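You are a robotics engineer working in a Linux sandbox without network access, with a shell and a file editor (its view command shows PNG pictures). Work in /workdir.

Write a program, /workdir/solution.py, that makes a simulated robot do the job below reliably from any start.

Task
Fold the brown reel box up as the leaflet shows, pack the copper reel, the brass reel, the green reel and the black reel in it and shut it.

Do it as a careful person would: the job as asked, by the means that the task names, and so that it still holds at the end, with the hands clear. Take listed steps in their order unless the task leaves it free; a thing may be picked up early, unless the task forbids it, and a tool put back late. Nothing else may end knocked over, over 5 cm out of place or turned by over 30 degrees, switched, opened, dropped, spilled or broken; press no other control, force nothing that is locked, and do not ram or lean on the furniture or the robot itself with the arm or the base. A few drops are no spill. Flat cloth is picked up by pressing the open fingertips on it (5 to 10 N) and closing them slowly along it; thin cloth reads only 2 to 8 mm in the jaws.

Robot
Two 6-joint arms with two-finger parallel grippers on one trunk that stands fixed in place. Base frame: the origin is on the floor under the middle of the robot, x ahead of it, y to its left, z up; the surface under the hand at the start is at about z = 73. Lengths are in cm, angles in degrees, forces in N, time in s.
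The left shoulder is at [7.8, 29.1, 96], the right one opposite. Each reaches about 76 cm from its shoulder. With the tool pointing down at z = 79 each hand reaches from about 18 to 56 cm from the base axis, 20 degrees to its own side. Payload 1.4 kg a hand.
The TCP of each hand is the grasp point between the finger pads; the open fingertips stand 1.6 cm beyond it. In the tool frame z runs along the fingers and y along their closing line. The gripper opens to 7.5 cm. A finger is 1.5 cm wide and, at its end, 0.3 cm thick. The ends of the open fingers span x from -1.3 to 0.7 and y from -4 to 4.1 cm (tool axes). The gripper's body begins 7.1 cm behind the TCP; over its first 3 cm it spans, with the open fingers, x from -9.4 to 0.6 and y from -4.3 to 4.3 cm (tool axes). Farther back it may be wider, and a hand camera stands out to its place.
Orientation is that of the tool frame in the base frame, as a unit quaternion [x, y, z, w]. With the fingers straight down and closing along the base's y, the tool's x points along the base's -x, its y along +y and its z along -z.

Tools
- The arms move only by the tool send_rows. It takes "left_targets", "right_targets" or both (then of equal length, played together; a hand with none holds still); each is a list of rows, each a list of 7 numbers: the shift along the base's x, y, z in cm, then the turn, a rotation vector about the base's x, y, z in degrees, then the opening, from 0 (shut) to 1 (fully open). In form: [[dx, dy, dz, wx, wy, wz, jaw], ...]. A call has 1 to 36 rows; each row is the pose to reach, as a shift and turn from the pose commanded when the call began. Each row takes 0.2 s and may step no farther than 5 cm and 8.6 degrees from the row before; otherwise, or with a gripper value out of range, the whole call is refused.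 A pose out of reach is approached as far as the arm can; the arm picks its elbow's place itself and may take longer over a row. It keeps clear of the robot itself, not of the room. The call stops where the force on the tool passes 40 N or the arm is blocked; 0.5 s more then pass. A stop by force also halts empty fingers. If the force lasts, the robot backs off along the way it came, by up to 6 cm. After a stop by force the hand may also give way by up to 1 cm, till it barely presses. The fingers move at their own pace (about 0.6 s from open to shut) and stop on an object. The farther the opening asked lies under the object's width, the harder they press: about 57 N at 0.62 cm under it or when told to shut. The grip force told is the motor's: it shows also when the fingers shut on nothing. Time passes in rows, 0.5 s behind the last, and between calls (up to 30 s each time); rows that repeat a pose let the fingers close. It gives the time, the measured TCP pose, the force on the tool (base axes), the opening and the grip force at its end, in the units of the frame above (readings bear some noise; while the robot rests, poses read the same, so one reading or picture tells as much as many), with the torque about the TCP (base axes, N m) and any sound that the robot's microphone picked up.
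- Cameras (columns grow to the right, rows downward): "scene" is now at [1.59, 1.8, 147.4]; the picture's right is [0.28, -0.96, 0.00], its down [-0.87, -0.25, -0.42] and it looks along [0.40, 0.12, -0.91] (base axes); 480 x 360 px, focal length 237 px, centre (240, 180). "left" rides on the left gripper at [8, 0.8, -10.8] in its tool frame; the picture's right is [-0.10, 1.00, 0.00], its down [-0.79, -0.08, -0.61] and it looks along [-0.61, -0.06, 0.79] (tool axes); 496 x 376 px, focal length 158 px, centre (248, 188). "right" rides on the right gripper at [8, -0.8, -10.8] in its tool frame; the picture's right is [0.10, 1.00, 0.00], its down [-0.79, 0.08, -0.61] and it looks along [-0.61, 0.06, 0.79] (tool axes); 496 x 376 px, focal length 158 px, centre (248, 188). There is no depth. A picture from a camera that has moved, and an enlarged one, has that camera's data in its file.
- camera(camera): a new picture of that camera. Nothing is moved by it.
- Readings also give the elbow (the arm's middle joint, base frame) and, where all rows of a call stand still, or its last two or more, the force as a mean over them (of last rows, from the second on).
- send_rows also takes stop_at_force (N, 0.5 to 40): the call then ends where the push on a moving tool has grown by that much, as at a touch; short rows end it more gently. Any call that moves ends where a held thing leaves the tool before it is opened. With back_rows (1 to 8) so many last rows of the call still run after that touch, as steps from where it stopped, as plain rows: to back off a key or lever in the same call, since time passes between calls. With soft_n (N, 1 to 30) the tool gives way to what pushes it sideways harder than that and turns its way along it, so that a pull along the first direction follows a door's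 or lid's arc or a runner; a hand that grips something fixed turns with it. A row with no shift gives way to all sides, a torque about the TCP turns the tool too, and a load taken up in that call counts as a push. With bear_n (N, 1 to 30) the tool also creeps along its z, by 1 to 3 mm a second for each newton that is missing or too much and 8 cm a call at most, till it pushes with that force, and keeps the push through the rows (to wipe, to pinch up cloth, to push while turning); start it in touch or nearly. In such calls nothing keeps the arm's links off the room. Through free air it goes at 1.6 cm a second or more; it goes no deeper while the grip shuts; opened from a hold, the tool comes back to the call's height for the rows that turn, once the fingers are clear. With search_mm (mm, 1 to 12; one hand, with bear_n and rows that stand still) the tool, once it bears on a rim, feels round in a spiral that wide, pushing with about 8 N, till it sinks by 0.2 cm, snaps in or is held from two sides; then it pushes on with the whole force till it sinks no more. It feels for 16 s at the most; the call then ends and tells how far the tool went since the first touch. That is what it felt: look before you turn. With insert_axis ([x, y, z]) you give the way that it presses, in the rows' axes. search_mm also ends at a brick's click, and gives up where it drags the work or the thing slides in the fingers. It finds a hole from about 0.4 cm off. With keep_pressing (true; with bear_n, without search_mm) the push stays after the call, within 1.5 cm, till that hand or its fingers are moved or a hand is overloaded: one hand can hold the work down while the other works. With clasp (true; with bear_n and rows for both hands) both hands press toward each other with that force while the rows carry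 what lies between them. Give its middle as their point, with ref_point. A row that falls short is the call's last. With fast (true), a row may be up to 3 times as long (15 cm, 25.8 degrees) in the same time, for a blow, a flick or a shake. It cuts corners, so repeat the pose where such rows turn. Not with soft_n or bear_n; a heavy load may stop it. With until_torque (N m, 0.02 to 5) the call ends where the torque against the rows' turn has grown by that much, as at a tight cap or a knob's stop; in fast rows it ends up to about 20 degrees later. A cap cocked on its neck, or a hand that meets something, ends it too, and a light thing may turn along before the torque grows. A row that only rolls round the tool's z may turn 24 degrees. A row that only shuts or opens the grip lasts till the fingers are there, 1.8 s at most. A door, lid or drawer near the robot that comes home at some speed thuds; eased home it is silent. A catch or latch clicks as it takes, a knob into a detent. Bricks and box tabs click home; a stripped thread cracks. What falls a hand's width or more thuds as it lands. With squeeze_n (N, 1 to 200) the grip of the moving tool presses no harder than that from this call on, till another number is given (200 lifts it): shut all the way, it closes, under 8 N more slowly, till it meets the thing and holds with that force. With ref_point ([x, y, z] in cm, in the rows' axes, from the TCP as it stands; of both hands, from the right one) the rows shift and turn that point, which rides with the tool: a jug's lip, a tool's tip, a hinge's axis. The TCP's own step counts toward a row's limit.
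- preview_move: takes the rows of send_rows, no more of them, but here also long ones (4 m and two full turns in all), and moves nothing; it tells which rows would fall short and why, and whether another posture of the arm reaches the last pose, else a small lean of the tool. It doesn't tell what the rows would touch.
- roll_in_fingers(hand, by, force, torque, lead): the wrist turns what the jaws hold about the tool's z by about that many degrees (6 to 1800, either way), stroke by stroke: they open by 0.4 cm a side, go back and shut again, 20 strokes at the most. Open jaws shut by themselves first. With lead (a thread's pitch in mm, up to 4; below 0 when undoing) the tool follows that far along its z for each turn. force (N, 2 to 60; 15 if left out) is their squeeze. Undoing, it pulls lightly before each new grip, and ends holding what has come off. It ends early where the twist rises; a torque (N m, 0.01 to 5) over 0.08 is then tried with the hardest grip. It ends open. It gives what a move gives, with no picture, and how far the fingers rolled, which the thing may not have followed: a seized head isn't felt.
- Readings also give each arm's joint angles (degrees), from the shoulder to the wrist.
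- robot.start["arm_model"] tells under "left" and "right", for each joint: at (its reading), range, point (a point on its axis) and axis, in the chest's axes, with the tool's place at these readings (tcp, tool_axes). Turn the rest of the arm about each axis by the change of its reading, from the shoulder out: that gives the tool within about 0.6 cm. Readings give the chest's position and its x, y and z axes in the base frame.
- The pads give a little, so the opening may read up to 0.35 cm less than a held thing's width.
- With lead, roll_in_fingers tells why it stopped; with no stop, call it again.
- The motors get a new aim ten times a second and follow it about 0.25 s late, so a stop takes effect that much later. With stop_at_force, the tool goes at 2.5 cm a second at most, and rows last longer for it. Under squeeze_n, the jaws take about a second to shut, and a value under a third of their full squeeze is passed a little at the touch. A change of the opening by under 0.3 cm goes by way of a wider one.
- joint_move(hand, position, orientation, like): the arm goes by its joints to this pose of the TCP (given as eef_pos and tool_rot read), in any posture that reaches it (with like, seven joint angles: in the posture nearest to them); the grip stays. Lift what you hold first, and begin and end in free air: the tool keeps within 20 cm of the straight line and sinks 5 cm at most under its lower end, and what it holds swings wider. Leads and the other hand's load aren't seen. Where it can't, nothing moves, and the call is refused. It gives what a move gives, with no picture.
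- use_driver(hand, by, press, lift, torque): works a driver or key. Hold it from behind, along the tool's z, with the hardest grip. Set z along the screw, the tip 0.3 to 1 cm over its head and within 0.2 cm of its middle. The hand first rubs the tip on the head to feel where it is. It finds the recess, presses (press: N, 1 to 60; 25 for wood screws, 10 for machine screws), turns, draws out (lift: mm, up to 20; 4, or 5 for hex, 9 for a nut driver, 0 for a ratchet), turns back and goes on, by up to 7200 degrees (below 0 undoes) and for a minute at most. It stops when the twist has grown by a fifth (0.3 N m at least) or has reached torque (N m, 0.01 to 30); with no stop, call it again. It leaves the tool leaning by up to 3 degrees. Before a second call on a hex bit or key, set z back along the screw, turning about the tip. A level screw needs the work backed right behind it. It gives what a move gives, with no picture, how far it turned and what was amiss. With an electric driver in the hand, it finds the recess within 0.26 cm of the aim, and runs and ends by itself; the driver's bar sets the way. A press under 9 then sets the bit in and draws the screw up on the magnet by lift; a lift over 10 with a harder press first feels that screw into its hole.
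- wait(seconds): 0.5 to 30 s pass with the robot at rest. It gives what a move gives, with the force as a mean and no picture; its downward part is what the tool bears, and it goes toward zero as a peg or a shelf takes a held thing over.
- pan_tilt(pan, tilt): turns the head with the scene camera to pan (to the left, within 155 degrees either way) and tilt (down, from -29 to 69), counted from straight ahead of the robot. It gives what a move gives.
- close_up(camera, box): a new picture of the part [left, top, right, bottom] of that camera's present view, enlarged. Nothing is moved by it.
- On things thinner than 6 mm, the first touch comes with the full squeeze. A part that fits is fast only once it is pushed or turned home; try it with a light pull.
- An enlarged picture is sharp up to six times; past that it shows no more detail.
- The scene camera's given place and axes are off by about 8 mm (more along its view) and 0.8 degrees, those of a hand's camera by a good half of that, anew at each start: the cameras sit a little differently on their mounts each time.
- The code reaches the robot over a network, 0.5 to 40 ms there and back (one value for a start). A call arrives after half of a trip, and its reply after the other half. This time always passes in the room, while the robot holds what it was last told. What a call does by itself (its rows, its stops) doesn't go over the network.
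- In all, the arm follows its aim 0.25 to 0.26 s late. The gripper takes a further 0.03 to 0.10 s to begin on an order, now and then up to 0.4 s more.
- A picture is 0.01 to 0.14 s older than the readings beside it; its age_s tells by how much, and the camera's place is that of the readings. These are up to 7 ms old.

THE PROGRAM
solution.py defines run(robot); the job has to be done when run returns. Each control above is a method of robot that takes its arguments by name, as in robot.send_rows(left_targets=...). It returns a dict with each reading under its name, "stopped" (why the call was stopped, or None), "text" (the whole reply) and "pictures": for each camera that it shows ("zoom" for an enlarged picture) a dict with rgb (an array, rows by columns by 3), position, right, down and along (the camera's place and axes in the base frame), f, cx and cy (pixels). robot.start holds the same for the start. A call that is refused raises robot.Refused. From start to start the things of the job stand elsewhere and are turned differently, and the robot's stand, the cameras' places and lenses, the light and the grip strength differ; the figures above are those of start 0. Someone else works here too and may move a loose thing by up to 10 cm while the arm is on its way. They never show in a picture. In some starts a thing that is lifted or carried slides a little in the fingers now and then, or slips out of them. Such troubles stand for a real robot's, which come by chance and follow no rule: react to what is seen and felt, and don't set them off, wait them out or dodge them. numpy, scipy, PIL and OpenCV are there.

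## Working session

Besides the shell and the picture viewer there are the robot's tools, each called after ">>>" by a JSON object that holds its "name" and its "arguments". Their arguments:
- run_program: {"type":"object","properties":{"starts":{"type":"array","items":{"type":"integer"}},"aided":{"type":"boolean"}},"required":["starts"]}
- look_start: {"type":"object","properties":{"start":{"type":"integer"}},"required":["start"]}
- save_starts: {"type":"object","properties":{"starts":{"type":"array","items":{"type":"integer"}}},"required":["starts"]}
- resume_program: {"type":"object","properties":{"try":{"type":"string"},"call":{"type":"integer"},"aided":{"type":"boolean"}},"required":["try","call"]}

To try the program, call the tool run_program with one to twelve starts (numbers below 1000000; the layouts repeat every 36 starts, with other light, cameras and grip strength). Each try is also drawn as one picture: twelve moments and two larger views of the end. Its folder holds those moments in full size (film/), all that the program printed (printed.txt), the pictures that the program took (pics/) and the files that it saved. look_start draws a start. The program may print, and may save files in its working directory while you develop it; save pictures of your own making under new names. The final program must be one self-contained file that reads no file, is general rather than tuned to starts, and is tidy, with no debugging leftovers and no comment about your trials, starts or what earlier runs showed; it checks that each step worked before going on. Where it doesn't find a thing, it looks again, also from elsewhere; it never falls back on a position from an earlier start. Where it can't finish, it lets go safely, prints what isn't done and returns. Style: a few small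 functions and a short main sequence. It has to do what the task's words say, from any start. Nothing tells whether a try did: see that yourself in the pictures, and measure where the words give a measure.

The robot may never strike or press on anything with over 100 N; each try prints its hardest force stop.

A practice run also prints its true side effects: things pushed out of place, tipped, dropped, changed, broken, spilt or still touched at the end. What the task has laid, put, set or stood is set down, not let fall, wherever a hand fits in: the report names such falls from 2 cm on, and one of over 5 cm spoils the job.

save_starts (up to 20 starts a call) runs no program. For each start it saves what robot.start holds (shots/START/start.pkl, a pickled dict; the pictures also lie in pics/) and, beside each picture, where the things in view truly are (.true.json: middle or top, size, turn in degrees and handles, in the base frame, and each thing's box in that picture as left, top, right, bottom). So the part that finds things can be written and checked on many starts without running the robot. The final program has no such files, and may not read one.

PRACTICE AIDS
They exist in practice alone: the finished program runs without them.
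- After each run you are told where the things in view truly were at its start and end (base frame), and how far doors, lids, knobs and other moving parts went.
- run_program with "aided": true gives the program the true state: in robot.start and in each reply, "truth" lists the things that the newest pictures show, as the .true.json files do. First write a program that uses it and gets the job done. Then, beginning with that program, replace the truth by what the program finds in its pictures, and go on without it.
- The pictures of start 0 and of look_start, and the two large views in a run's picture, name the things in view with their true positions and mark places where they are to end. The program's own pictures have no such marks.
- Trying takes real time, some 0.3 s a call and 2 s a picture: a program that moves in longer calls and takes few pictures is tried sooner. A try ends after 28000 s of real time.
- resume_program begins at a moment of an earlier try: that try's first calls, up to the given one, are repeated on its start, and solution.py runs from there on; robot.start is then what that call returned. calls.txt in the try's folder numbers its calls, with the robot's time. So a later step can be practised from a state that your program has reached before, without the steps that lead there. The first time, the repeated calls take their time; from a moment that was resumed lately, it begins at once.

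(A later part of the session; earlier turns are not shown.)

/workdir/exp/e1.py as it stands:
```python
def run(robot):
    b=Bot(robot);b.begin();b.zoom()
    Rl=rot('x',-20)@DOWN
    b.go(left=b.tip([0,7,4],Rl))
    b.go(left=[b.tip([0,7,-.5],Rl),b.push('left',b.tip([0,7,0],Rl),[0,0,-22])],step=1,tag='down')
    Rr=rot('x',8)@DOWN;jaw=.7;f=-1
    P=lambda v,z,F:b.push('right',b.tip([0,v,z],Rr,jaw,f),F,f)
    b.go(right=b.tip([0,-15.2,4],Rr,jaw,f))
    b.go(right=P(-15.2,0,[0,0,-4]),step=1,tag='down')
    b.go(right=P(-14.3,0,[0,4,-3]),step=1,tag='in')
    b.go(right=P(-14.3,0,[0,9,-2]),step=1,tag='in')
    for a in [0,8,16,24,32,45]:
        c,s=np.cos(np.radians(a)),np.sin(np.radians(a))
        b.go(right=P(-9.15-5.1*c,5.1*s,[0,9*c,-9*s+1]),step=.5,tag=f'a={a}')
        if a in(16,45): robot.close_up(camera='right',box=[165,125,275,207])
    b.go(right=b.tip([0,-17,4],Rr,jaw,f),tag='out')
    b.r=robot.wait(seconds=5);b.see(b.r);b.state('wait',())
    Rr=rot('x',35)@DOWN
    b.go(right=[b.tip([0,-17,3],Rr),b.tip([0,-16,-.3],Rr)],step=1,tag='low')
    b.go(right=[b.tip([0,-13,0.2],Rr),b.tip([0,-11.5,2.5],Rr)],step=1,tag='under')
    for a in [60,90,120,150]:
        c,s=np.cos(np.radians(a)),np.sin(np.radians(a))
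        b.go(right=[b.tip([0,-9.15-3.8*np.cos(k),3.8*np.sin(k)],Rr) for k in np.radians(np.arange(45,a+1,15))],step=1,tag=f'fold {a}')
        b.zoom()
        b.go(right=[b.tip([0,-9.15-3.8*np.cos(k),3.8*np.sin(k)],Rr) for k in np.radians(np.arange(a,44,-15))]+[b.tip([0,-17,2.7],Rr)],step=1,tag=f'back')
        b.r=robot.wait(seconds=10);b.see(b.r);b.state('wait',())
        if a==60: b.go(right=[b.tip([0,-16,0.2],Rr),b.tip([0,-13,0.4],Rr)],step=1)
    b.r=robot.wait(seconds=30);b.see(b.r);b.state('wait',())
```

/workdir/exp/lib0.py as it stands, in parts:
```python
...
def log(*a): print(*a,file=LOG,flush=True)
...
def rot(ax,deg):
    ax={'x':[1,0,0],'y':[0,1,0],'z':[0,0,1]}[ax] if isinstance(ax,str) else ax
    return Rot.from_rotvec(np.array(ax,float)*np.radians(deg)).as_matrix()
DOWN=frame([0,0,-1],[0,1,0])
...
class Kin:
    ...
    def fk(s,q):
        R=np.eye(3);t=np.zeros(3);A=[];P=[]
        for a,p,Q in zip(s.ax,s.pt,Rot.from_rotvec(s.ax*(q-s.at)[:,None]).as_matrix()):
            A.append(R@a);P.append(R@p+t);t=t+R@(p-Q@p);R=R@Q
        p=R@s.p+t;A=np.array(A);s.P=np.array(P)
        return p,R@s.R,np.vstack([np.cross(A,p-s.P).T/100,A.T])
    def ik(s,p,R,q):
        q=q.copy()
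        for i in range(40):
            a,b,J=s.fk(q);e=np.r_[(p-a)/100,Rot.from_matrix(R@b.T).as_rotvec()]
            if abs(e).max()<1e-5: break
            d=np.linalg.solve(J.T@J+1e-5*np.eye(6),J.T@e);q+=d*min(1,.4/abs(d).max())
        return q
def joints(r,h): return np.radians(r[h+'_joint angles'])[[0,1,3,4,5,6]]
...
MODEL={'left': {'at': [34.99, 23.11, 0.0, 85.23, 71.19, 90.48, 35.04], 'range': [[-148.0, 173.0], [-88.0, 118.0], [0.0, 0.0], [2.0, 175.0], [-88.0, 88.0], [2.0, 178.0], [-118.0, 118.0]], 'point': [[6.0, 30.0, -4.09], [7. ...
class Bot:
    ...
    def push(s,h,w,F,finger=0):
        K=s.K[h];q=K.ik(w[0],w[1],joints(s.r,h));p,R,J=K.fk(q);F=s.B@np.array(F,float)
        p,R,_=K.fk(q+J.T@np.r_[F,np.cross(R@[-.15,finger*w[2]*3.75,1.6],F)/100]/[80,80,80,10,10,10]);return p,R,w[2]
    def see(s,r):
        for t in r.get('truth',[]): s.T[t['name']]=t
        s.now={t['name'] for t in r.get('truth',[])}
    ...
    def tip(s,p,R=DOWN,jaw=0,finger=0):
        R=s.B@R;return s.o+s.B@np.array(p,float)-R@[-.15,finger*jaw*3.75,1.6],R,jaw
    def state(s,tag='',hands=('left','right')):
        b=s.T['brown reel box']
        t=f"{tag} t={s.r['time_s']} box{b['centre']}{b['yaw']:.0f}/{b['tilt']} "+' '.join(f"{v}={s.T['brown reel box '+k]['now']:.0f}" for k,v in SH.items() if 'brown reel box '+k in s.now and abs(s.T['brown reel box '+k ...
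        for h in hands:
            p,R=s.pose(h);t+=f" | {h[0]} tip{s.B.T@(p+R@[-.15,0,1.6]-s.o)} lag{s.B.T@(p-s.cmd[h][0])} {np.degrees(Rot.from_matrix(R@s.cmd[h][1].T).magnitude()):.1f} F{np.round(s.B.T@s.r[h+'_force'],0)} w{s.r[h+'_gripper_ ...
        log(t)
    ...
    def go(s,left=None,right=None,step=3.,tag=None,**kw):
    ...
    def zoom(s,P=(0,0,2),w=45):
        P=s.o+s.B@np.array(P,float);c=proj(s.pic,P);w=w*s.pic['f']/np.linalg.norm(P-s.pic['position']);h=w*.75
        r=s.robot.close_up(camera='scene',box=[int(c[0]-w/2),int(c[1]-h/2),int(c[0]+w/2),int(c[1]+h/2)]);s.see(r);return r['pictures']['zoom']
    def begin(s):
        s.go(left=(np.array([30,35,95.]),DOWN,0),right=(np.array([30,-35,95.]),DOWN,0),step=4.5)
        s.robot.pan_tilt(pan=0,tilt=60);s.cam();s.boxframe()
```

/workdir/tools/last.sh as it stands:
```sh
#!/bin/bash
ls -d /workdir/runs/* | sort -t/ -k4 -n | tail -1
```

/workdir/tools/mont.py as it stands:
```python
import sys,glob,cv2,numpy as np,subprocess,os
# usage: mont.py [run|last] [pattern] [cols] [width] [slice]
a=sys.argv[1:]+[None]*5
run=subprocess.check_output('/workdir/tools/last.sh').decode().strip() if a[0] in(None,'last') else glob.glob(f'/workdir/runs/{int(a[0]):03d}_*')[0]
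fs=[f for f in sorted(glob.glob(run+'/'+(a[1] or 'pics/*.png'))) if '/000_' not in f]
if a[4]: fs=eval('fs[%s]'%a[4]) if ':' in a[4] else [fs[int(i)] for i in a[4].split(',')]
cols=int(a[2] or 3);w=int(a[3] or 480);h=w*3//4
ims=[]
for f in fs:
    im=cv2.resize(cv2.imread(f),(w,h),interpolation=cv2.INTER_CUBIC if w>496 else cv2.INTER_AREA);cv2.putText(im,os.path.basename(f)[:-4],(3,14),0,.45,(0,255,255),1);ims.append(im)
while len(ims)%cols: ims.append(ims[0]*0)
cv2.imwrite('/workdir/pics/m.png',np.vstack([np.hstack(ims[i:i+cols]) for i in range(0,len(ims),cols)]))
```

```bash
cd /workdir; cat $(tools/last.sh)/log.txt; python3 tools/mont.py last 'pics/*.png' 3 480 -6:
```

```text
down t=9.1 box[38.4, -0.5, 73.1]-93/0  | l tip[0.45 7.45 0.2 ] lag[ 3.4  -3.65  5.58] 11.6 F[-1.  0. 23.] w0.0
down t=13.1 box[38.4, -0.5, 73.1]-93/0  | r tip[  0.24 -12.87   0.31] lag[ 0.48 -0.01  0.67] 0.9 F[1. 0. 3.] w5.18
in t=14.5 box[38.4, -0.5, 73.1]-93/0  | r tip[  0.11 -11.42   0.44] lag[-0.3  -1.72  0.09] 3.0 F[-2. -4. -0.] w5.2
in t=15.8 box[38.4, -0.5, 73.1]-93/0  | r tip[  0.1  -11.24   0.46] lag[-0.98 -4.29 -0.99] 9.3 F[-1. -8.  1.] w5.29
a=0 t=16.8 box[38.4, -0.5, 73.1]-93/0 RS=1 | r tip[  0.13 -11.23   0.57] lag[-1.12 -4.52 -1.49] 9.7 F[-2. -9. -1.] w5.3
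a=8 t=17.5 box[38.4, -0.5, 73.1]-93/0 RS=2 | r tip[  0.13 -11.21   0.65] lag[-1.02 -4.42 -1.84] 9.5 F[-1. -8. -1.] w5.3
a=16 t=18.2 box[38.4, -0.5, 73.1]-93/0 RS=4 | r tip[  0.13 -11.2    0.82] lag[-0.9  -4.32 -2.06] 9.6 F[-1. -8. -2.] w5.29
a=24 t=19.0 box[38.4, -0.5, 73.1]-93/0 RS=6 | r tip[  0.09 -11.2    1.01] lag[-0.83 -4.26 -2.21] 9.1 F[ 1. -8. -2.] w5.29
a=32 t=19.8 box[38.4, -0.5, 73.2]-93/0 RS=10 | r tip[  0.07 -11.17   1.41] lag[-0.71 -4.18 -2.08] 8.8 F[ 0. -8. -2.] w5.29
a=45 t=20.5 box[38.4, -0.5, 73.4]-93/1 RS=10 LS=1 | r tip[  0.07 -11.13   1.84] lag[-0.47 -4.05 -1.97] 8.4 F[ 1. -8. -2.] w5.29
out t=21.7 box[38.4, -0.5, 73.1]-93/0 LS=2 | r tip[  0.13 -14.11   4.  ] lag[ 0.14  0.29 -0.36] 0.3 F[ 1.  0. -1.] w5.19
wait t=27.2 box[38.4, -0.5, 73.1]-93/0 LS=1
low t=29.3 box[38.4, -0.5, 73.1]-93/0 LS=1 | r tip[  0.33 -16.32  -0.05] lag[ 0.32 -0.31  0.26] 0.8 F[-0.  1.  0.] w0.0
under t=31.3 box[38.4, -0.5, 73.1]-93/0 LS=1 | r tip[ -0.17 -11.98   1.66] lag[-0.17 -0.46 -0.82] 1.1 F[ 0. -0. -1.] w0.0
fold 60 t=32.2 box[38.4, -0.5, 73.1]-93/0 LS=1 | r tip[ -0.3  -11.57   2.38] lag[-0.29 -0.49 -0.89] 1.1 F[ 1. -1. -1.] w0.0
back t=34.4 box[38.4, -0.5, 73.1]-93/0 LS=1 | r tip[  0.08 -16.94   2.21] lag[ 0.07  0.08 -0.48] 0.7 F[ 2.  0. -0.] w0.0
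wait t=44.9 box[38.4, -0.5, 73.1]-93/0 LS=1
fold 90 t=48.6 box[38.4, -0.5, 73.1]-93/0 LS=1 | r tip[-0.68 -9.34  3.19] lag[-0.64 -0.19 -0.61] 1.3 F[ 1. -1. -0.] w0.0
back t=51.2 box[38.4, -0.5, 73.1]-93/0 LS=1 | r tip[  0.33 -17.09   2.55] lag[ 0.31 -0.08 -0.14] 0.8 F[-1.  0.  0.] w0.0
wait t=61.7 box[38.4, -0.5, 73.1]-93/0 LS=1
fold 120 t=64.5 box[38.4, -0.5, 73.1]-93/0 LS=1 | r tip[-0.45 -7.41  3.51] lag[-0.44 -0.16  0.22] 0.4 F[-4. -1.  1.] w0.0
back t=67.5 box[38.4, -0.5, 73.1]-93/0 LS=1 | r tip[  0.19 -17.04   2.57] lag[ 0.18 -0.03 -0.12] 0.7 F[-1.  1. -1.] w0.0
wait t=78.0 box[38.4, -0.5, 73.1]-93/0 LS=1
fold 150 t=81.1 box[38.4, -0.5, 73.1]-93/0 LS=1 | r tip[-0.42 -6.03  2.18] lag[-0.41 -0.17  0.28] 0.4 F[-2. -1.  0.] w0.0
back t=84.5 box[38.4, -0.5, 73.1]-93/0 LS=1 | r tip[  0.3  -16.86   2.48] lag[ 0.29  0.15 -0.21] 0.8 F[ 1. -0. -0.] w0.0
wait t=95.0 box[38.4, -0.5, 73.1]-93/0 LS=1
wait t=125.6 box[38.4, -0.5, 73.1]-93/0 LS=1
```

View /workdir/pics/m.png

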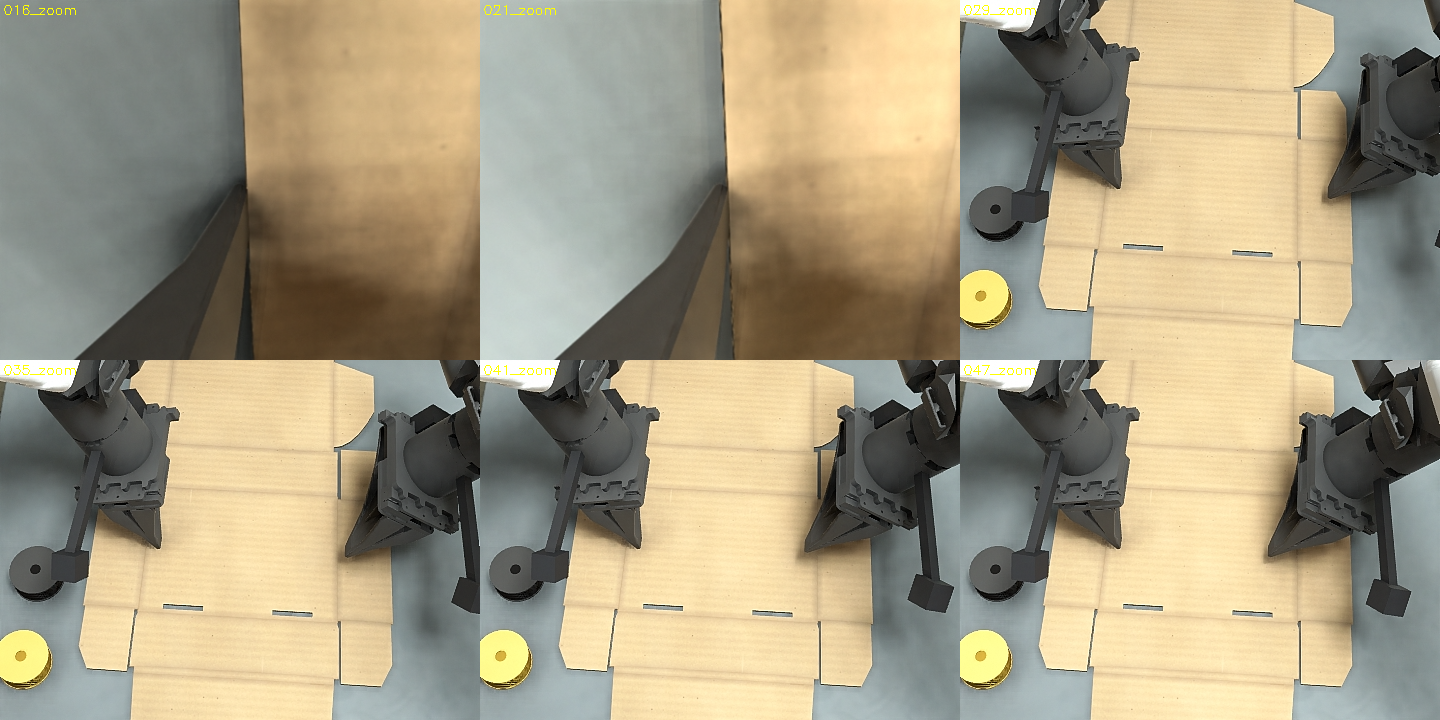

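```bash
cd /workdir && python3 - <<'EOF'
s=open('exp/e1.py').read()
s=s.replace("[0,7,","[0,1,").replace("rot('x',-20)","rot('x',-25)").replace("[0,8,16,24,32,45]","[0,10,20,30,40,50,60]").replace("[0,9*c,-9*s+1]","[0,8*c+2*s,-8*s+2*c]").replace("(16,45)","(30,60)")
s=s.replace("""    b.go(right=b.tip([0,-17,4],Rr,jaw,f),tag='out')""","""    b.go(right=b.tip([0,-13,5],Rr,jaw,f),tag='off')
    b.go(right=b.tip([0,-17,7],Rr,jaw,f),tag='out')""").replace("b.go(right=[b.tip([0,-17,3],Rr)","b.go(right=[b.tip([0,-18,7],Rr),b.tip([0,-17,3],Rr)")
open('exp/e1.py','w').write(s)
EOF
cat exp/lib0.py exp/e1.py > solution.py
```

```text
(no output)
```

>>> {"name": "run_program", "arguments": {"starts": [11], "aided": true}}

```text
start 11: the program ran to its end; ended at 129 s after 42 calls; force stops 0; side effects: reel box is still touched; picture: runs/010_start11/film.png
truly, at the start (base frame, cm): brown reel box middle [38.4, -0.5, 73.1], turned -93.0 degrees; copper reel middle [26.1, -39.8, 74.0], turned -164.0 degrees; brown reel box inside top [38.6, -0.5, 73.3], turned -93.0 degrees; brass reel middle [27.3, 18.8, 74.0], turned -94.0 degrees; green reel middle [46.5, -28.7, 74.0], turned -96.0 degrees; black reel middle [35.6, 18.5, 74.0], turned 61.0 degrees; brown reel box left front ear middle [29.8, 11.6, 73.1], turned to -0.0 degrees (shut 90.0, open 0.0); brown reel box left side middle [39.1, 11.2, 73.1], turned to 0.0 degrees (shut 90.0, open 0.0); brown reel box front wall middle [29.2, 0.0, 73.1], turned to -0.0 degrees (shut 90.0, open 0.0); brown reel box wall top middle [26.3, 0.1, 73.1], turned to -0.0 degrees (shut 90.0, open 0.0); brown reel box inner wall middle [23.5, 0.3, 73.1], turned to -0.0 degrees (shut 90.0, open 0.0); brown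 reel box left back ear middle [48.2, 10.7, 73.1], turned to 0.0 degrees (shut 90.0, open 0.0); brown reel box right front ear middle [28.6, -11.7, 73.1], turned to -0.0 degrees (shut 90.0, open 0.0); brown reel box back wall middle [47.7, -1.0, 73.1], turned to -0.0 degrees (shut 90.0, open 0.0); brown reel box right side middle [37.8, -12.2, 73.1], turned to 0.0 degrees (shut 90.0, open 0.0); brown reel box right back ear middle [47.0, -12.7, 73.1], turned to 0.0 degrees (shut 90.0, open 0.0)
truly, at the end (base frame, cm): brown reel box middle [38.4, -0.5, 73.1], turned -93.0 degrees; copper reel middle [26.1, -39.8, 74.0], turned -164.0 degrees; brown reel box inside top [38.6, -0.5, 73.3], turned -93.0 degrees; brass reel middle [27.3, 18.8, 74.0], turned -94.0 degrees; green reel middle [46.5, -28.7, 74.0], turned -96.0 degrees; black reel middle [35.6, 18.5, 74.0], turned 61.0 degrees; brown reel box right side middle [37.8, -12.2, 73.2], turned to 0.1 degrees (shut 90.0, open 0.0); brown reel box left side middle [39.0, 11.2, 73.2], turned to 0.1 degrees (shut 90.0, open 0.0); brown reel box back wall middle [47.6, -1.0, 73.1], turned to 0.1 degrees (shut 90.0, open 0.0); brown reel box front wall middle [29.2, 0.0, 73.1], turned to 0.0 degrees (shut 90.0, open 0.0); brown reel box right front ear middle [28.6, -11.7, 73.2], turned to -0.0 degrees (shut 90.0, open 0.0); brown reel box right back ear middle [47.0, -12.7, 73.2], turned to 0.1 degrees (shut 90.0, open 0.0); brown reel box wall top middle [26.3, 0.1, 73.2], turned to -0.0 degrees (shut 90.0, open 0.0); brown reel box left back ear middle [48.2, 10.7, 73.2], turned to 0.1 degrees (shut 90.0, open 0.0); brown reel box left front ear middle [29.8, 11.6, 73.2], turned to -0.0 degrees (shut 90.0, open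 0.0); brown reel box inner wall middle [23.5, 0.3, 73.2], turned to -0.0 degrees (shut 90.0, open 0.0)
truly, parts that move: brown reel box left front ear turns from 90 (shut) to 0 (open) degrees: -0 at the start, -0 to -0 on the way, -0 at the end; brown reel box left side turns from 90 (shut) to 0 (open) degrees: 0 at the start, 0 to 0.1 on the way, 0.1 at the end; brown reel box front wall turns from 90 (shut) to 0 (open) degrees: -0 at the start, -0 to -0 on the way, 0 at the end; brown reel box wall top turns from 90 (shut) to 0 (open) degrees: -0 at the start, -0 to -0 on the way, -0 at the end; brown reel box inner wall turns from 90 (shut) to 0 (open) degrees: -0 at the start, -0 to -0 on the way, -0 at the end; brown reel box left back ear turns from 90 (shut) to 0 (open) degrees: 0 at the start, 0 to 0.1 on the way, 0.1 at the end; brown reel box right front ear turns from 90 (shut) to 0 (open) degrees: -0 at the start, -0 to -0 on the way, -0 at the end; brown reel box back wall turns from 90 (shut) to 0 (open) degrees: -0 at the start, -0 to 0.1 on the way, 0.1 at the end
```

```bash
cd /workdir; cat $(tools/last.sh)/log.txt; python3 tools/mont.py last 'pics/*.png' 3 480 -6:
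```

```text
down t=9.4 box[38.4, -0.5, 73.1]-93/0  | l tip[0.03 1.56 0.23] lag[ 3.71 -4.84  6.72] 14.5 F[-0.  0. 24.] w0.0
down t=13.5 box[38.4, -0.5, 73.1]-93/0  | r tip[  0.28 -12.9    0.31] lag[ 0.52 -0.04  0.67] 1.0 F[ 1. -0.  4.] w5.18
in t=14.9 box[38.4, -0.5, 73.1]-93/0  | r tip[  0.18 -11.44   0.43] lag[-0.23 -1.75  0.08] 3.0 F[-0. -3.  2.] w5.2
in t=16.2 box[38.4, -0.5, 73.1]-93/0  | r tip[  0.18 -11.26   0.47] lag[-0.91 -4.31 -0.98] 9.3 F[-2. -8.  1.] w5.25
a=0 t=17.1 box[38.4, -0.5, 73.1]-93/0  | r tip[  0.2  -11.27   0.53] lag[-1.   -4.09 -1.53] 8.8 F[-1. -8. -1.] w5.25
a=10 t=18.1 box[38.4, -0.5, 73.1]-93/0 RS=1 | r tip[  0.2  -11.25   0.58] lag[-0.92 -4.17 -2.12] 8.8 F[ 0. -8. -2.] w5.25
a=20 t=19.0 box[38.4, -0.5, 73.1]-93/0 RS=6 | r tip[  0.2  -11.21   1.03] lag[-0.8  -4.25 -2.23] 9.0 F[ 1. -7. -2.] w5.25
a=30 t=19.8 box[38.4, -0.5, 73.1]-93/0 RS=12 | r tip[  0.17 -11.15   1.51] lag[-0.72 -4.31 -2.2 ] 9.3 F[-0. -8. -2.] w5.25
a=40 t=20.6 box[38.4, -0.5, 73.1]-93/0  | r tip[ 0.05 -7.44  2.91] lag[-0.71 -0.93 -1.18] 3.1 F[-0.  0. -1.] w5.19
a=50 t=21.3 box[38.4, -0.5, 73.1]-93/0  | r tip[ 0.28 -6.9   3.4 ] lag[-0.33 -0.58 -0.91] 1.2 F[-0.  0. -1.] w5.19
a=60 t=22.1 box[38.4, -0.5, 73.1]-93/0  | r tip[ 0.24 -6.34  3.92] lag[-0.2  -0.17 -0.48] 0.7 F[-0. -1.  0.] w5.19
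off t=23.0 box[38.4, -0.5, 73.1]-93/0  | r tip[ -0.01 -10.12   4.88] lag[ 0.    0.27 -0.49] 0.6 F[-0. -0. -0.] w5.19
out t=24.0 box[38.4, -0.5, 73.1]-93/0  | r tip[  0.1  -13.97   6.95] lag[ 0.1   0.43 -0.42] 0.2 F[ 4.  2. -1.] w5.19
wait t=29.5 box[38.4, -0.5, 73.1]-93/0 
low t=32.9 box[38.4, -0.5, 73.1]-93/0  | r tip[  0.37 -16.28   0.14] lag[ 0.35 -0.28  0.44] 1.0 F[0. 0. 1.] w0.0
under t=34.8 box[38.4, -0.5, 73.1]-93/0  | r tip[ -0.53 -11.58   2.02] lag[-0.51 -0.08 -0.48] 0.9 F[-0. -1. -2.] w0.0
fold 60 t=35.7 box[38.4, -0.5, 73.1]-93/0  | r tip[ -0.39 -11.11   2.58] lag[-0.37 -0.07 -0.71] 0.9 F[-1. -1. -1.] w0.0
back t=37.9 box[38.4, -0.5, 73.1]-93/0  | r tip[ -0.06 -17.09   2.21] lag[-0.06 -0.08 -0.48] 0.9 F[ 1.  0. -1.] w0.0
wait t=48.5 box[38.4, -0.5, 73.1]-93/0 
fold 90 t=52.1 box[38.4, -0.5, 73.1]-93/0  | r tip[-0.66 -9.48  3.19] lag[-0.64 -0.33 -0.61] 1.2 F[-1. -0. -1.] w0.0
back t=54.7 box[38.4, -0.5, 73.1]-93/0  | r tip[  0.25 -16.81   2.64] lag[ 0.24  0.21 -0.05] 0.8 F[ 2.  0. -0.] w0.0
wait t=65.2 box[38.4, -0.5, 73.1]-93/0 
fold 120 t=68.0 box[38.4, -0.5, 73.1]-93/0  | r tip[-0.12 -7.45  3.66] lag[-0.12 -0.21  0.36] 0.4 F[-1. -1.  1.] w0.0
back t=71.0 box[38.4, -0.5, 73.1]-93/0  | r tip[  0.3  -16.91   2.64] lag[ 0.28  0.1  -0.05] 0.8 F[ 1.  1. -1.] w0.0
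wait t=81.5 box[38.4, -0.5, 73.1]-93/0 
fold 150 t=84.7 box[38.4, -0.5, 73.1]-93/0  | r tip[-0.23 -6.05  2.22] lag[-0.23 -0.19  0.32] 0.4 F[-2. -1.  0.] w0.0
back t=88.0 box[38.4, -0.5, 73.1]-93/0  | r tip[  0.23 -16.91   2.51] lag[ 0.22  0.11 -0.18] 0.7 F[ 1. -0. -0.] w0.0
wait t=98.6 box[38.4, -0.5, 73.1]-93/0 
wait t=129.1 box[38.4, -0.5, 73.1]-93/0 
```

View /workdir/pics/m.png

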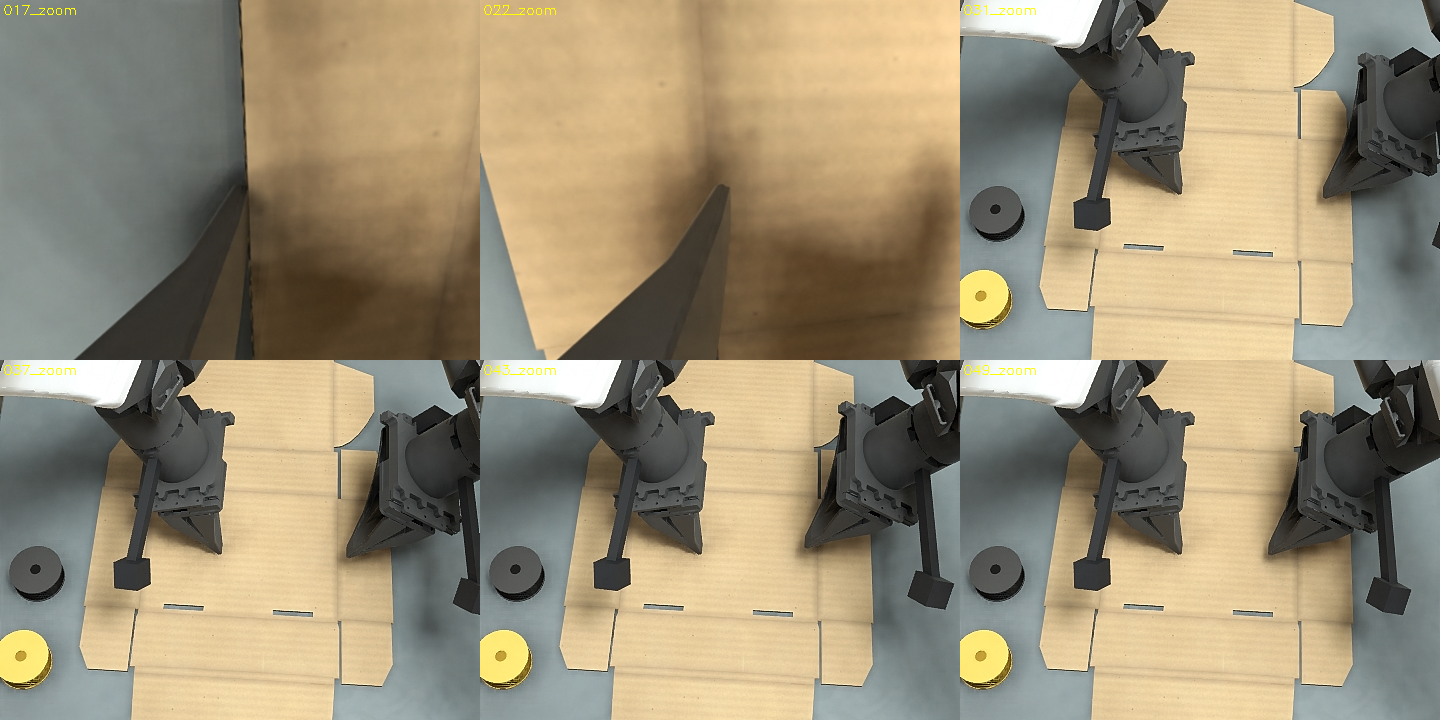

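```bash
cd /workdir && cat > exp/e1.py <<'EOF'
def run(robot):
    b=Bot(robot);b.begin();b.zoom()
    Rl=rot('x',-15)@DOWN
    b.go(left=b.tip([0,5,4],Rl))
    b.go(left=[b.tip([0,5,-.5],Rl),b.push('left',b.tip([0,5,0],Rl),[0,-7,-30])],step=1,tag='down')
    ang=lambda:b.T['brown reel box right side']['now']
    for lean,N,jaw in [(5,15,.3),(-3,15,.15),(20,15,.3),(12,15,0)]:
        log('try',lean,N,jaw)
        Rr=rot('x',lean)@DOWN;f=-1
        if jaw: Rr=rot('x',max(lean,10))@DOWN
        P=lambda v,z,F:b.push('right',b.tip([0,v,z],Rr,jaw,f),F,f)
        b.go(right=b.tip([0,-15,4],Rr,jaw,f))
        b.go(right=P(-15,0,[0,0,-4]),step=1,tag='down')
        b.go(right=[P(-14.3,0,[0,6,-4]),P(-14.3,0,[0,N,-6])],step=1,tag='in')
        W=[]
        for a in [0,10,20,30,40,50,60]:
            c,s=np.cos(np.radians(a)),np.sin(np.radians(a))
            W.append(P(-9.15-5.1*c,5.1*s,[0,N*c+3*s,-N*s+3*c]))
            if a in(20,40,60): b.go(right=W,step=1,tag=f'a={a}');W=[];b.zoom()
        b.go(right=b.tip([0,-13,5],Rr,jaw,f),tag='off')
        b.go(right=b.tip([0,-17,7],Rr,jaw,f),tag='out')
        if ang()>5: break
    else: return
    b.r=robot.wait(seconds=5);b.see(b.r);b.state('wait',())
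EOF
cat exp/lib0.py exp/e1.py > solution.py
```

```text
(no output)
```

>>> {"name": "run_program", "arguments": {"starts": [11], "aided": true}}

```text
start 11: the program ran to its end; ended at 52 s after 50 calls; force stops 0; side effects: reel box is still touched; picture: runs/011_start11/film.png
truly, at the start (base frame, cm): brown reel box middle [38.4, -0.5, 73.1], turned -93.0 degrees; copper reel middle [26.1, -39.8, 74.0], turned -164.0 degrees; brown reel box inside top [38.6, -0.5, 73.3], turned -93.0 degrees; brass reel middle [27.3, 18.8, 74.0], turned -94.0 degrees; green reel middle [46.5, -28.7, 74.0], turned -96.0 degrees; black reel middle [35.6, 18.5, 74.0], turned 61.0 degrees; brown reel box left front ear middle [29.8, 11.6, 73.1], turned to -0.0 degrees (shut 90.0, open 0.0); brown reel box left side middle [39.1, 11.2, 73.1], turned to 0.0 degrees (shut 90.0, open 0.0); brown reel box front wall middle [29.2, 0.0, 73.1], turned to -0.0 degrees (shut 90.0, open 0.0); brown reel box wall top middle [26.3, 0.1, 73.1], turned to -0.0 degrees (shut 90.0, open 0.0); brown reel box inner wall middle [23.5, 0.3, 73.1], turned to -0.0 degrees (shut 90.0, open 0.0); brown reel box left back ear middle [48.2, 10.7, 73.1], turned to 0.0 degrees (shut 90.0, open 0.0); brown reel box right front ear middle [28.6, -11.7, 73.1], turned to -0.0 degrees (shut 90.0, open 0.0); brown reel box back wall middle [47.7, -1.0, 73.1], turned to -0.0 degrees (shut 90.0, open 0.0); brown reel box right side middle [37.8, -12.2, 73.1], turned to 0.0 degrees (shut 90.0, open 0.0); brown reel box right back ear middle [47.0, -12.7, 73.1], turned to 0.0 degrees (shut 90.0, open 0.0)
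truly, at the end (base frame, cm): brown reel box middle [38.4, -0.5, 73.1], turned -93.0 degrees; copper reel middle [26.1, -39.8, 74.0], turned -164.0 degrees; brown reel box inside top [38.6, -0.5, 73.3], turned -93.0 degrees; brass reel middle [27.3, 18.8, 74.0], turned -94.0 degrees; green reel middle [46.5, -28.7, 74.0], turned -96.0 degrees; black reel middle [35.6, 18.5, 74.0], turned 61.0 degrees; brown reel box left side middle [39.1, 11.2, 73.2], turned to 0.1 degrees (shut 90.0, open 0.0); brown reel box right side middle [37.8, -12.2, 73.3], turned to 3.5 degrees (shut 90.0, open 0.0); brown reel box left back ear middle [48.2, 10.7, 73.2], turned to 0.1 degrees (shut 90.0, open 0.0); brown reel box back wall middle [47.6, -1.0, 73.1], turned to 0.1 degrees (shut 90.0, open 0.0); brown reel box left front ear middle [29.8, 11.7, 73.2], turned to 0.0 degrees (shut 90.0, open 0.0); brown reel box front wall middle [29.2, 0.0, 73.2], turned to 0.0 degrees (shut 90.0, open 0.0); brown reel box right back ear middle [46.9, -12.7, 73.3], turned to 0.1 degrees (shut 90.0, open 0.0); brown reel box right front ear middle [28.5, -11.7, 73.3], turned to 0.0 degrees (shut 90.0, open 0.0); brown reel box wall top middle [26.3, 0.1, 73.2], turned to -0.0 degrees (shut 90.0, open 0.0); brown reel box inner wall middle [23.5, 0.3, 73.2], turned to -0.0 degrees (shut 90.0, open 0.0)
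truly, parts that move: brown reel box left front ear turns from 90 (shut) to 0 (open) degrees: -0 at the start, -0 to -0 on the way, 0 at the end; brown reel box left side turns from 90 (shut) to 0 (open) degrees: 0 at the start, 0 to 0.1 on the way, 0.1 at the end; brown reel box front wall turns from 90 (shut) to 0 (open) degrees: -0 at the start, -0 to -0 on the way, 0 at the end; brown reel box wall top turns from 90 (shut) to 0 (open) degrees: -0 at the start, -0 to -0 on the way, -0 at the end; brown reel box inner wall turns from 90 (shut) to 0 (open) degrees: -0 at the start, -0 to -0 on the way, -0 at the end; brown reel box left back ear turns from 90 (shut) to 0 (open) degrees: 0 at the start, 0 to 0.1 on the way, 0.1 at the end; brown reel box right front ear turns from 90 (shut) to 0 (open) degrees: -0 at the start, -0 to -0 on the way, 0 at the end; brown reel box back wall turns from 90 (shut) to 0 (open) degrees: -0 at the start, -0 to 0.1 on the way, 0.1 at the end
```

```bash
cd /workdir; cat $(tools/last.sh)/log.txt; python3 tools/mont.py last 'pics/*.png' 3 480 2:5
```

```text
down t=9.1 box[38.4, -0.5, 73.1]-93/0  | l tip[0.42 5.11 0.12] lag[ 3.4  -1.53  6.74] 6.8 F[-1.  7. 30.] w0.0
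try 5 15 0.3
down t=13.7 box[38.4, -0.5, 73.1]-93/0  | r tip[  0.13 -14.18   0.11] lag[0.42 0.1  0.66] 1.1 F[ 1. -0.  3.] w2.18
in t=16.0 box[38.4, -0.5, 73.1]-93/0  | r tip[  0.15 -12.59   0.22] lag[-1.03 -6.41 -1.46] 14.2 F[ -1. -13.   4.] w2.32
a=20 t=17.6 box[38.4, -0.5, 73.1]-93/0 RS=6 | r tip[  0.17 -12.5    0.79] lag[-1.16 -7.06 -3.45] 15.6 F[  1. -14.  -2.] w2.33
a=40 t=18.5 box[38.4, -0.5, 73.1]-93/0 RS=12 | r tip[  0.13 -12.47   1.24] lag[-0.79 -6.62 -2.99] 14.5 F[ -2. -14.  -0.] w2.33
a=60 t=19.6 box[38.4, -0.5, 73.1]-93/0 RS=18 | r tip[  0.12 -12.41   1.78] lag[-0.29 -5.81 -1.9 ] 12.6 F[  3. -10.  -2.] w2.33
off t=20.6 box[38.4, -0.5, 73.1]-93/0 RS=2 | r tip[ -0.25 -11.98   4.57] lag[-0.24 -0.06 -0.62] 1.1 F[-1.  1. -1.] w2.21
out t=21.5 box[38.4, -0.5, 73.1]-93/0 RS=2 | r tip[  0.22 -15.88   6.89] lag[ 0.21  0.03 -0.3 ] 0.7 F[ 2.  1. -1.] w2.21
try -3 15 0.15
down t=24.0 box[38.4, -0.5, 73.1]-93/0  | r tip[  0.11 -14.72   0.04] lag[0.41 0.15 0.68] 0.8 F[ 1. -1.  3.] w1.06
in t=26.4 box[38.4, -0.5, 73.1]-93/0  | r tip[  0.17 -13.13   0.11] lag[-0.97 -6.26 -1.38] 13.9 F[ -1. -15.   6.] w1.21
a=20 t=27.9 box[38.4, -0.5, 73.1]-93/0 RS=9 | r tip[  0.19 -13.03   0.95] lag[-1.1  -6.92 -3.11] 15.6 F[  1. -15.  -1.] w1.24
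a=40 t=28.9 box[38.4, -0.5, 73.1]-93/0 RS=15 | r tip[  0.15 -12.93   1.5 ] lag[-0.74 -6.39 -2.55] 14.1 F[  3. -14.  -2.] w1.24
a=60 t=29.9 box[38.4, -0.5, 73.1]-93/0 RS=17 | r tip[  0.11 -12.99   1.58] lag[-0.27 -5.68 -1.95] 11.9 F[ -0. -12.  -1.] w1.19
off t=30.9 box[38.4, -0.5, 73.1]-93/0 RS=2 | r tip[  0.07 -12.38   4.36] lag[ 0.06  0.09 -0.73] 1.0 F[ 1.  0. -0.] w1.08
out t=31.8 box[38.4, -0.5, 73.1]-93/0 RS=2 | r tip[  0.4  -16.3    6.55] lag[ 0.4   0.15 -0.54] 0.4 F[ 3.  2. -1.] w1.08
try 20 15 0.3
down t=34.3 box[38.4, -0.5, 73.1]-93/0 RS=2 | r tip[ -0.21 -14.16   0.25] lag[0.16 0.35 0.69] 0.6 F[-0. -1.  5.] w2.2
in t=36.4 box[38.4, -0.5, 73.1]-93/0 RS=1 | r tip[ -0.15 -12.66   0.37] lag[-0.65 -5.17 -1.65] 12.2 F[ -2. -13.   4.] w2.31
a=20 t=38.0 box[38.4, -0.5, 73.1]-93/0 RS=10 | r tip[ -0.12 -12.56   1.27] lag[-0.82 -5.93 -3.42] 13.9 F[  2. -14.  -2.] w2.3
a=40 t=39.0 box[38.4, -0.5, 73.1]-93/0 RS=15 | r tip[ -0.13 -12.51   1.62] lag[-0.46 -5.41 -2.93] 12.1 F[  1. -12.  -1.] w2.29
a=60 t=39.9 box[38.4, -0.5, 73.1]-93/0 RS=17 | r tip[ -0.16 -12.51   1.8 ] lag[-0.03 -4.7  -2.07] 10.2 F[  1. -10.  -2.] w2.32
off t=40.9 box[38.4, -0.5, 73.1]-93/0 RS=3 | r tip[ -0.05 -12.33   4.86] lag[-0.05 -0.35 -0.51] 1.5 F[-1.  1. -1.] w2.2
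out t=41.9 box[38.4, -0.5, 73.1]-93/0 RS=3 | r tip[  0.21 -15.95   7.04] lag[ 0.2   0.01 -0.34] 0.7 F[ 0.  1. -1.] w2.2
try 12 15 0
down t=44.4 box[38.4, -0.5, 73.1]-93/0 RS=3 | r tip[  0.06 -15.33  -0.16] lag[0.4  0.16 0.59] 0.7 F[ 0. -1.  5.] w0.01
in t=46.7 box[38.4, -0.5, 73.1]-93/0 RS=2 | r tip[  0.11 -13.89  -0.04] lag[-0.84 -6.07 -1.38] 13.6 F[ -2. -16.   3.] w0.01
a=20 t=48.2 box[38.4, -0.5, 73.1]-93/0 RS=10 | r tip[  0.13 -13.81   0.77] lag[-1.01 -6.81 -3.18] 15.3 F[  0. -14.  -1.] w0.01
a=40 t=49.2 box[38.4, -0.5, 73.1]-93/0 RS=16 | r tip[  0.11 -13.76   1.23] lag[-0.63 -6.28 -2.7 ] 13.8 F[  1. -14.  -1.] w0.01
a=60 t=50.2 box[38.4, -0.5, 73.1]-93/0 RS=18 | r tip[  0.09 -13.77   1.42] lag[-0.14 -5.52 -1.98] 11.3 F[  2. -11.  -1.] w0.01
off t=51.2 box[38.4, -0.5, 73.1]-93/0 RS=4 | r tip[ -0.26 -13.27   4.4 ] lag[-0.26 -0.23 -0.6 ] 1.6 F[ 0.  0. -0.] w0.01
out t=52.1 box[38.4, -0.5, 73.1]-93/0 RS=4 | r tip[  0.25 -16.77   6.6 ] lag[ 0.24  0.24 -0.4 ] 0.6 F[ 2.  2. -0.] w0.01
```

```bash
cd /workdir && cat > exp/e1.py <<'EOF'
def run(robot):
    b=Bot(robot);b.begin();b.zoom()
    Rl=rot('x',-15)@DOWN
    b.go(left=b.tip([0,5,4],Rl))
    b.go(left=[b.tip([0,5,-.5],Rl),b.push('left',b.tip([0,5,0],Rl),[0,-7,-28])],step=1,tag='down')
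    ang=lambda:b.T['brown reel box right side']['now']
    Rr=rot('x',15)@DOWN;N=14
    P=lambda v,z,F:b.push('right',b.tip([0,v,z],Rr),F)
    b.go(right=b.tip([0,-15.4,4],Rr))
    b.go(right=P(-15.4,0,[0,0,-4]),step=1,tag='down')
    b.go(right=[P(-14.5,0,[0,6,-4]),P(-14.5,0,[0,N,-5])],step=1,tag='in')
    for a in [10,20,30,40,50,60,70]:
        c,s=np.cos(np.radians(a)),np.sin(np.radians(a))
        b.go(right=P(-9.35-5.1*c,5.1*s,[0,N*c,2*c]),step=1,tag=f'a={a}')
    b.zoom()
    b.go(right=b.tip([0,-13,7],Rr),tag='off')
    b.go(right=b.tip([0,-17,7],Rr),tag='out')
    b.r=robot.wait(seconds=5);b.see(b.r);b.state('wait',())
    if ang()<8: return
    Rr=rot('x',35)@DOWN
    b.go(right=[b.tip([0,-18,7],Rr),b.tip([0,-17,3],Rr),b.tip([0,-16,-.3],Rr)],step=1,tag='low')
    b.go(right=[b.tip([0,-13,0.2],Rr),b.tip([0,-11.5,2.],Rr)],step=1,tag='under')
    for a in [60,90,120,150]:
        b.go(right=[b.tip([0,-9.15-3.8*np.cos(k),3.8*np.sin(k)],Rr) for k in np.radians(np.arange(30,a+1,15))],step=1,tag=f'fold {a}')
        b.zoom()
        b.go(right=[b.tip([0,-9.15-3.8*np.cos(k),3.8*np.sin(k)],Rr) for k in np.radians(np.arange(a,44,-15))]+[b.tip([0,-17,2.],Rr)],step=1,tag=f'back')
        b.r=robot.wait(seconds=10);b.see(b.r);b.state('wait',())
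    b.r=robot.wait(seconds=30);b.see(b.r);b.state('wait',())
EOF
cat exp/lib0.py exp/e1.py > solution.py
```

```text
(no output)
```

>>> {"name": "run_program", "arguments": {"starts": [11], "aided": true}}

```text
start 11: the program ran to its end; ended at 28 s after 20 calls; force stops 0; side effects: reel box is still touched; picture: runs/012_start11/film.png
truly, at the start (base frame, cm): brown reel box middle [38.4, -0.5, 73.1], turned -93.0 degrees; copper reel middle [26.1, -39.8, 74.0], turned -164.0 degrees; brown reel box inside top [38.6, -0.5, 73.3], turned -93.0 degrees; brass reel middle [27.3, 18.8, 74.0], turned -94.0 degrees; green reel middle [46.5, -28.7, 74.0], turned -96.0 degrees; black reel middle [35.6, 18.5, 74.0], turned 61.0 degrees; brown reel box left front ear middle [29.8, 11.6, 73.1], turned to -0.0 degrees (shut 90.0, open 0.0); brown reel box left side middle [39.1, 11.2, 73.1], turned to 0.0 degrees (shut 90.0, open 0.0); brown reel box front wall middle [29.2, 0.0, 73.1], turned to -0.0 degrees (shut 90.0, open 0.0); brown reel box wall top middle [26.3, 0.1, 73.1], turned to -0.0 degrees (shut 90.0, open 0.0); brown reel box inner wall middle [23.5, 0.3, 73.1], turned to -0.0 degrees (shut 90.0, open 0.0); brown reel box left back ear middle [48.2, 10.7, 73.1], turned to 0.0 degrees (shut 90.0, open 0.0); brown reel box right front ear middle [28.6, -11.7, 73.1], turned to -0.0 degrees (shut 90.0, open 0.0); brown reel box back wall middle [47.7, -1.0, 73.1], turned to -0.0 degrees (shut 90.0, open 0.0); brown reel box right side middle [37.8, -12.2, 73.1], turned to 0.0 degrees (shut 90.0, open 0.0); brown reel box right back ear middle [47.0, -12.7, 73.1], turned to 0.0 degrees (shut 90.0, open 0.0)
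truly, at the end (base frame, cm): brown reel box middle [38.4, -0.6, 73.1], turned -93.0 degrees; copper reel middle [26.1, -39.8, 74.0], turned -164.0 degrees; brown reel box inside top [38.6, -0.6, 73.3], turned -93.0 degrees; brass reel middle [27.3, 18.8, 74.0], turned -94.0 degrees; green reel middle [46.5, -28.7, 74.0], turned -96.0 degrees; black reel middle [35.6, 18.5, 74.0], turned 61.0 degrees; brown reel box left side middle [39.0, 11.1, 73.1], turned to 0.1 degrees (shut 90.0, open 0.0); brown reel box right side middle [37.8, -12.3, 73.2], turned to 1.7 degrees (shut 90.0, open 0.0); brown reel box left back ear middle [48.2, 10.7, 73.2], turned to 0.1 degrees (shut 90.0, open 0.0); brown reel box left front ear middle [29.8, 11.6, 73.2], turned to 0.0 degrees (shut 90.0, open 0.0); brown reel box back wall middle [47.7, -1.0, 73.1], turned to 0.1 degrees (shut 90.0, open 0.0); brown reel box front wall middle [29.2, -0.1, 73.2], turned to 0.0 degrees (shut 90.0, open 0.0); brown reel box right front ear middle [28.6, -11.8, 73.2], turned to -0.0 degrees (shut 90.0, open 0.0); brown reel box right back ear middle [47.0, -12.7, 73.2], turned to 0.1 degrees (shut 90.0, open 0.0); brown reel box wall top middle [26.3, 0.1, 73.2], turned to -0.0 degrees (shut 90.0, open 0.0); brown reel box inner wall middle [23.5, 0.2, 73.2], turned to -0.0 degrees (shut 90.0, open 0.0)
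truly, parts that move: brown reel box left front ear turns from 90 (shut) to 0 (open) degrees: -0 at the start, -0 to -0 on the way, 0 at the end; brown reel box left side turns from 90 (shut) to 0 (open) degrees: 0 at the start, 0 to 0.1 on the way, 0.1 at the end; brown reel box front wall turns from 90 (shut) to 0 (open) degrees: -0 at the start, -0 to -0 on the way, 0 at the end; brown reel box wall top turns from 90 (shut) to 0 (open) degrees: -0 at the start, -0 to -0 on the way, -0 at the end; brown reel box inner wall turns from 90 (shut) to 0 (open) degrees: -0 at the start, -0 to -0 on the way, -0 at the end; brown reel box left back ear turns from 90 (shut) to 0 (open) degrees: 0 at the start, 0 to 0.1 on the way, 0.1 at the end; brown reel box right front ear turns from 90 (shut) to 0 (open) degrees: -0 at the start, -0 to -0 on the way, -0 at the end; brown reel box back wall turns from 90 (shut) to 0 (open) degrees: -0 at the start, -0 to 0.1 on the way, 0.1 at the end
```

```bash
cd /workdir; cat $(tools/last.sh)/log.txt; python3 tools/mont.py last 'pics/*.png' 3 480 2:5
```

```text
down t=8.9 box[38.4, -0.5, 73.1]-93/0  | l tip[0.21 5.19 0.14] lag[ 2.9  -1.08  6.29] 5.5 F[ 0.  6. 29.] w0.0
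down t=12.7 box[38.4, -0.5, 73.1]-93/0  | r tip[ -0.06 -15.86  -0.16] lag[0.27 0.08 0.61] 0.8 F[ 0. -1.  5.] w0.0
in t=14.9 box[38.4, -0.5, 73.1]-93/0  | r tip[ -0.03 -13.94  -0.01] lag[-0.79 -5.22 -1.41] 11.6 F[ -2. -12.   4.] w0.0
a=10 t=16.0 box[38.4, -0.5, 73.1]-93/0 RS=6 | r tip[  0.06 -13.86   0.6 ] lag[-1.1  -6.01 -3.27] 14.2 F[  1. -12.  -2.] w0.0
a=20 t=16.8 box[38.4, -0.5, 73.1]-93/0 RS=14 | r tip[  0.04 -13.76   1.33] lag[-1.08 -5.86 -3.25] 13.4 F[ -1. -12.  -2.] w0.0
a=30 t=17.5 box[38.4, -0.5, 73.1]-93/0 RS=2 | r tip[ 0.62 -8.64  4.27] lag[-0.44 -0.92 -0.98] 3.0 F[ 1. -0. -1.] w0.0
a=40 t=18.3 box[38.4, -0.5, 73.1]-93/0 RS=2 | r tip[ 0.61 -8.26  4.76] lag[-0.38 -0.46 -0.91] 1.1 F[ 0. -0. -1.] w0.0
a=50 t=19.0 box[38.4, -0.5, 73.1]-93/0 RS=2 | r tip[ 0.63 -8.31  5.16] lag[-0.26 -0.33 -0.73] 0.8 F[ 1.  0. -1.] w0.0
a=60 t=19.8 box[38.4, -0.5, 73.1]-93/0 RS=2 | r tip[ 0.43 -8.58  5.27] lag[-0.31 -0.35 -0.66] 1.1 F[ 0. -0. -1.] w0.0
a=70 t=20.5 box[38.4, -0.5, 73.1]-93/0 RS=2 | r tip[ 0.17 -8.85  5.19] lag[-0.37 -0.32 -0.61] 1.1 F[-0. -0. -1.] w0.0
off t=21.5 box[38.4, -0.5, 73.1]-93/0 RS=2 | r tip[  0.14 -12.6    6.6 ] lag[ 0.14  0.38 -0.41] 0.8 F[ 3.  2. -1.] w0.0
out t=22.4 box[38.4, -0.5, 73.1]-93/0 RS=2 | r tip[  0.24 -16.93   6.71] lag[ 0.24  0.06 -0.3 ] 0.3 F[ 4.  0. -1.] w0.0
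wait t=27.9 box[38.4, -0.6, 73.1]-93/0 RS=2
```

```bash
cd /workdir && cat > tools/forces.py <<'EOF'
import sys,os,glob;os.chdir('/tmp');exec(open('/workdir/exp/lib0.py').read())
KP=np.array([80,80,80,10,10,10]);fr=KP*np.radians([.45,1,.7,.5,.9,.5])
for run in sys.argv[1:]:
    D=pickle.load(open(glob.glob(f'/workdir/runs/{int(run):03d}_*/data.pkl')[0],'rb'));h='right';K=Kin(MODEL[h]);print(run);pq=0
    for cmd,r in D:
        a=[t['now'] for t in r['truth'] if t['name'].endswith('right side')]
        q=K.ik(np.array(r[h+'_eef_pos']),Rot.from_quat(r[h+'_tool_rot']).as_matrix(),joints(r,h));p,R,J=K.fk(q);qc=K.ik(*cmd[h],q)
        d=R@[-.15,0,1.6]/100;Jt=J[:3]+np.cross(J[3:].T,d).T;tau=KP*(qc-q)-fr*np.clip(np.degrees(q-pq)/.3,-1,1);pq=q
        F=np.linalg.lstsq(Jt.T/fr[:,None],tau/fr,rcond=None)[0]
        if a and a[0]>3.9 and F[1]>5:
            t=np.radians(a[0]);print(a,F,'tang %.1f norm %.1f'%(F[1]*np.sin(t)+F[2]*np.cos(t),F[1]*np.cos(t)-F[2]*np.sin(t)))
EOF
python3 tools/forces.py 9 10 11 12
```

```text
9
[4.1] [-0.02  8.03  2.26] tang 2.8 norm 7.9
[6.1] [-0.38  7.09  4.84] tang 5.6 norm 6.5
[9.5] [-0.69  7.64  1.7 ] tang 2.9 norm 7.3
[10.3] [-0.71  7.12  2.69] tang 3.9 norm 6.5
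10
[6.2] [-0.42  7.61  1.05] tang 1.9 norm 7.5
[11.6] [-0.68  7.85  1.87] tang 3.4 norm 7.3
11
[5.7] [-0.37 13.83  1.  ] tang 2.4 norm 13.7
[11.5] [-0.48 12.79  1.71] tang 4.2 norm 12.2
[17.9] [-0.99 11.61 -0.35] tang 3.2 norm 11.2
[8.8] [ 0.04 14.42 -1.53] tang 0.7 norm 14.5
[15.0] [-0.47 13.13 -1.26] tang 2.2 norm 13.0
[16.7] [-1.12 10.89  2.51] tang 5.5 norm 9.7
[9.8] [ 0.13 13.8  -1.65] tang 0.7 norm 13.9
[14.7] [-0.42 12.46  0.14] tang 3.3 norm 12.0
[17.4] [-0.95 10.66 -0.71] tang 2.5 norm 10.4
[10.5] [-0.17 14.09  0.66] tang 3.2 norm 13.7
[15.7] [-0.61 12.98 -0.33] tang 3.2 norm 12.6
[17.7] [-1.19 10.88  1.54] tang 4.8 norm 9.9
12
[5.8] [ 0.13 13.   -0.1 ] tang 1.2 norm 12.9
[13.8] [ 0.15 11.97  2.23] tang 5.0 norm 11.1
```

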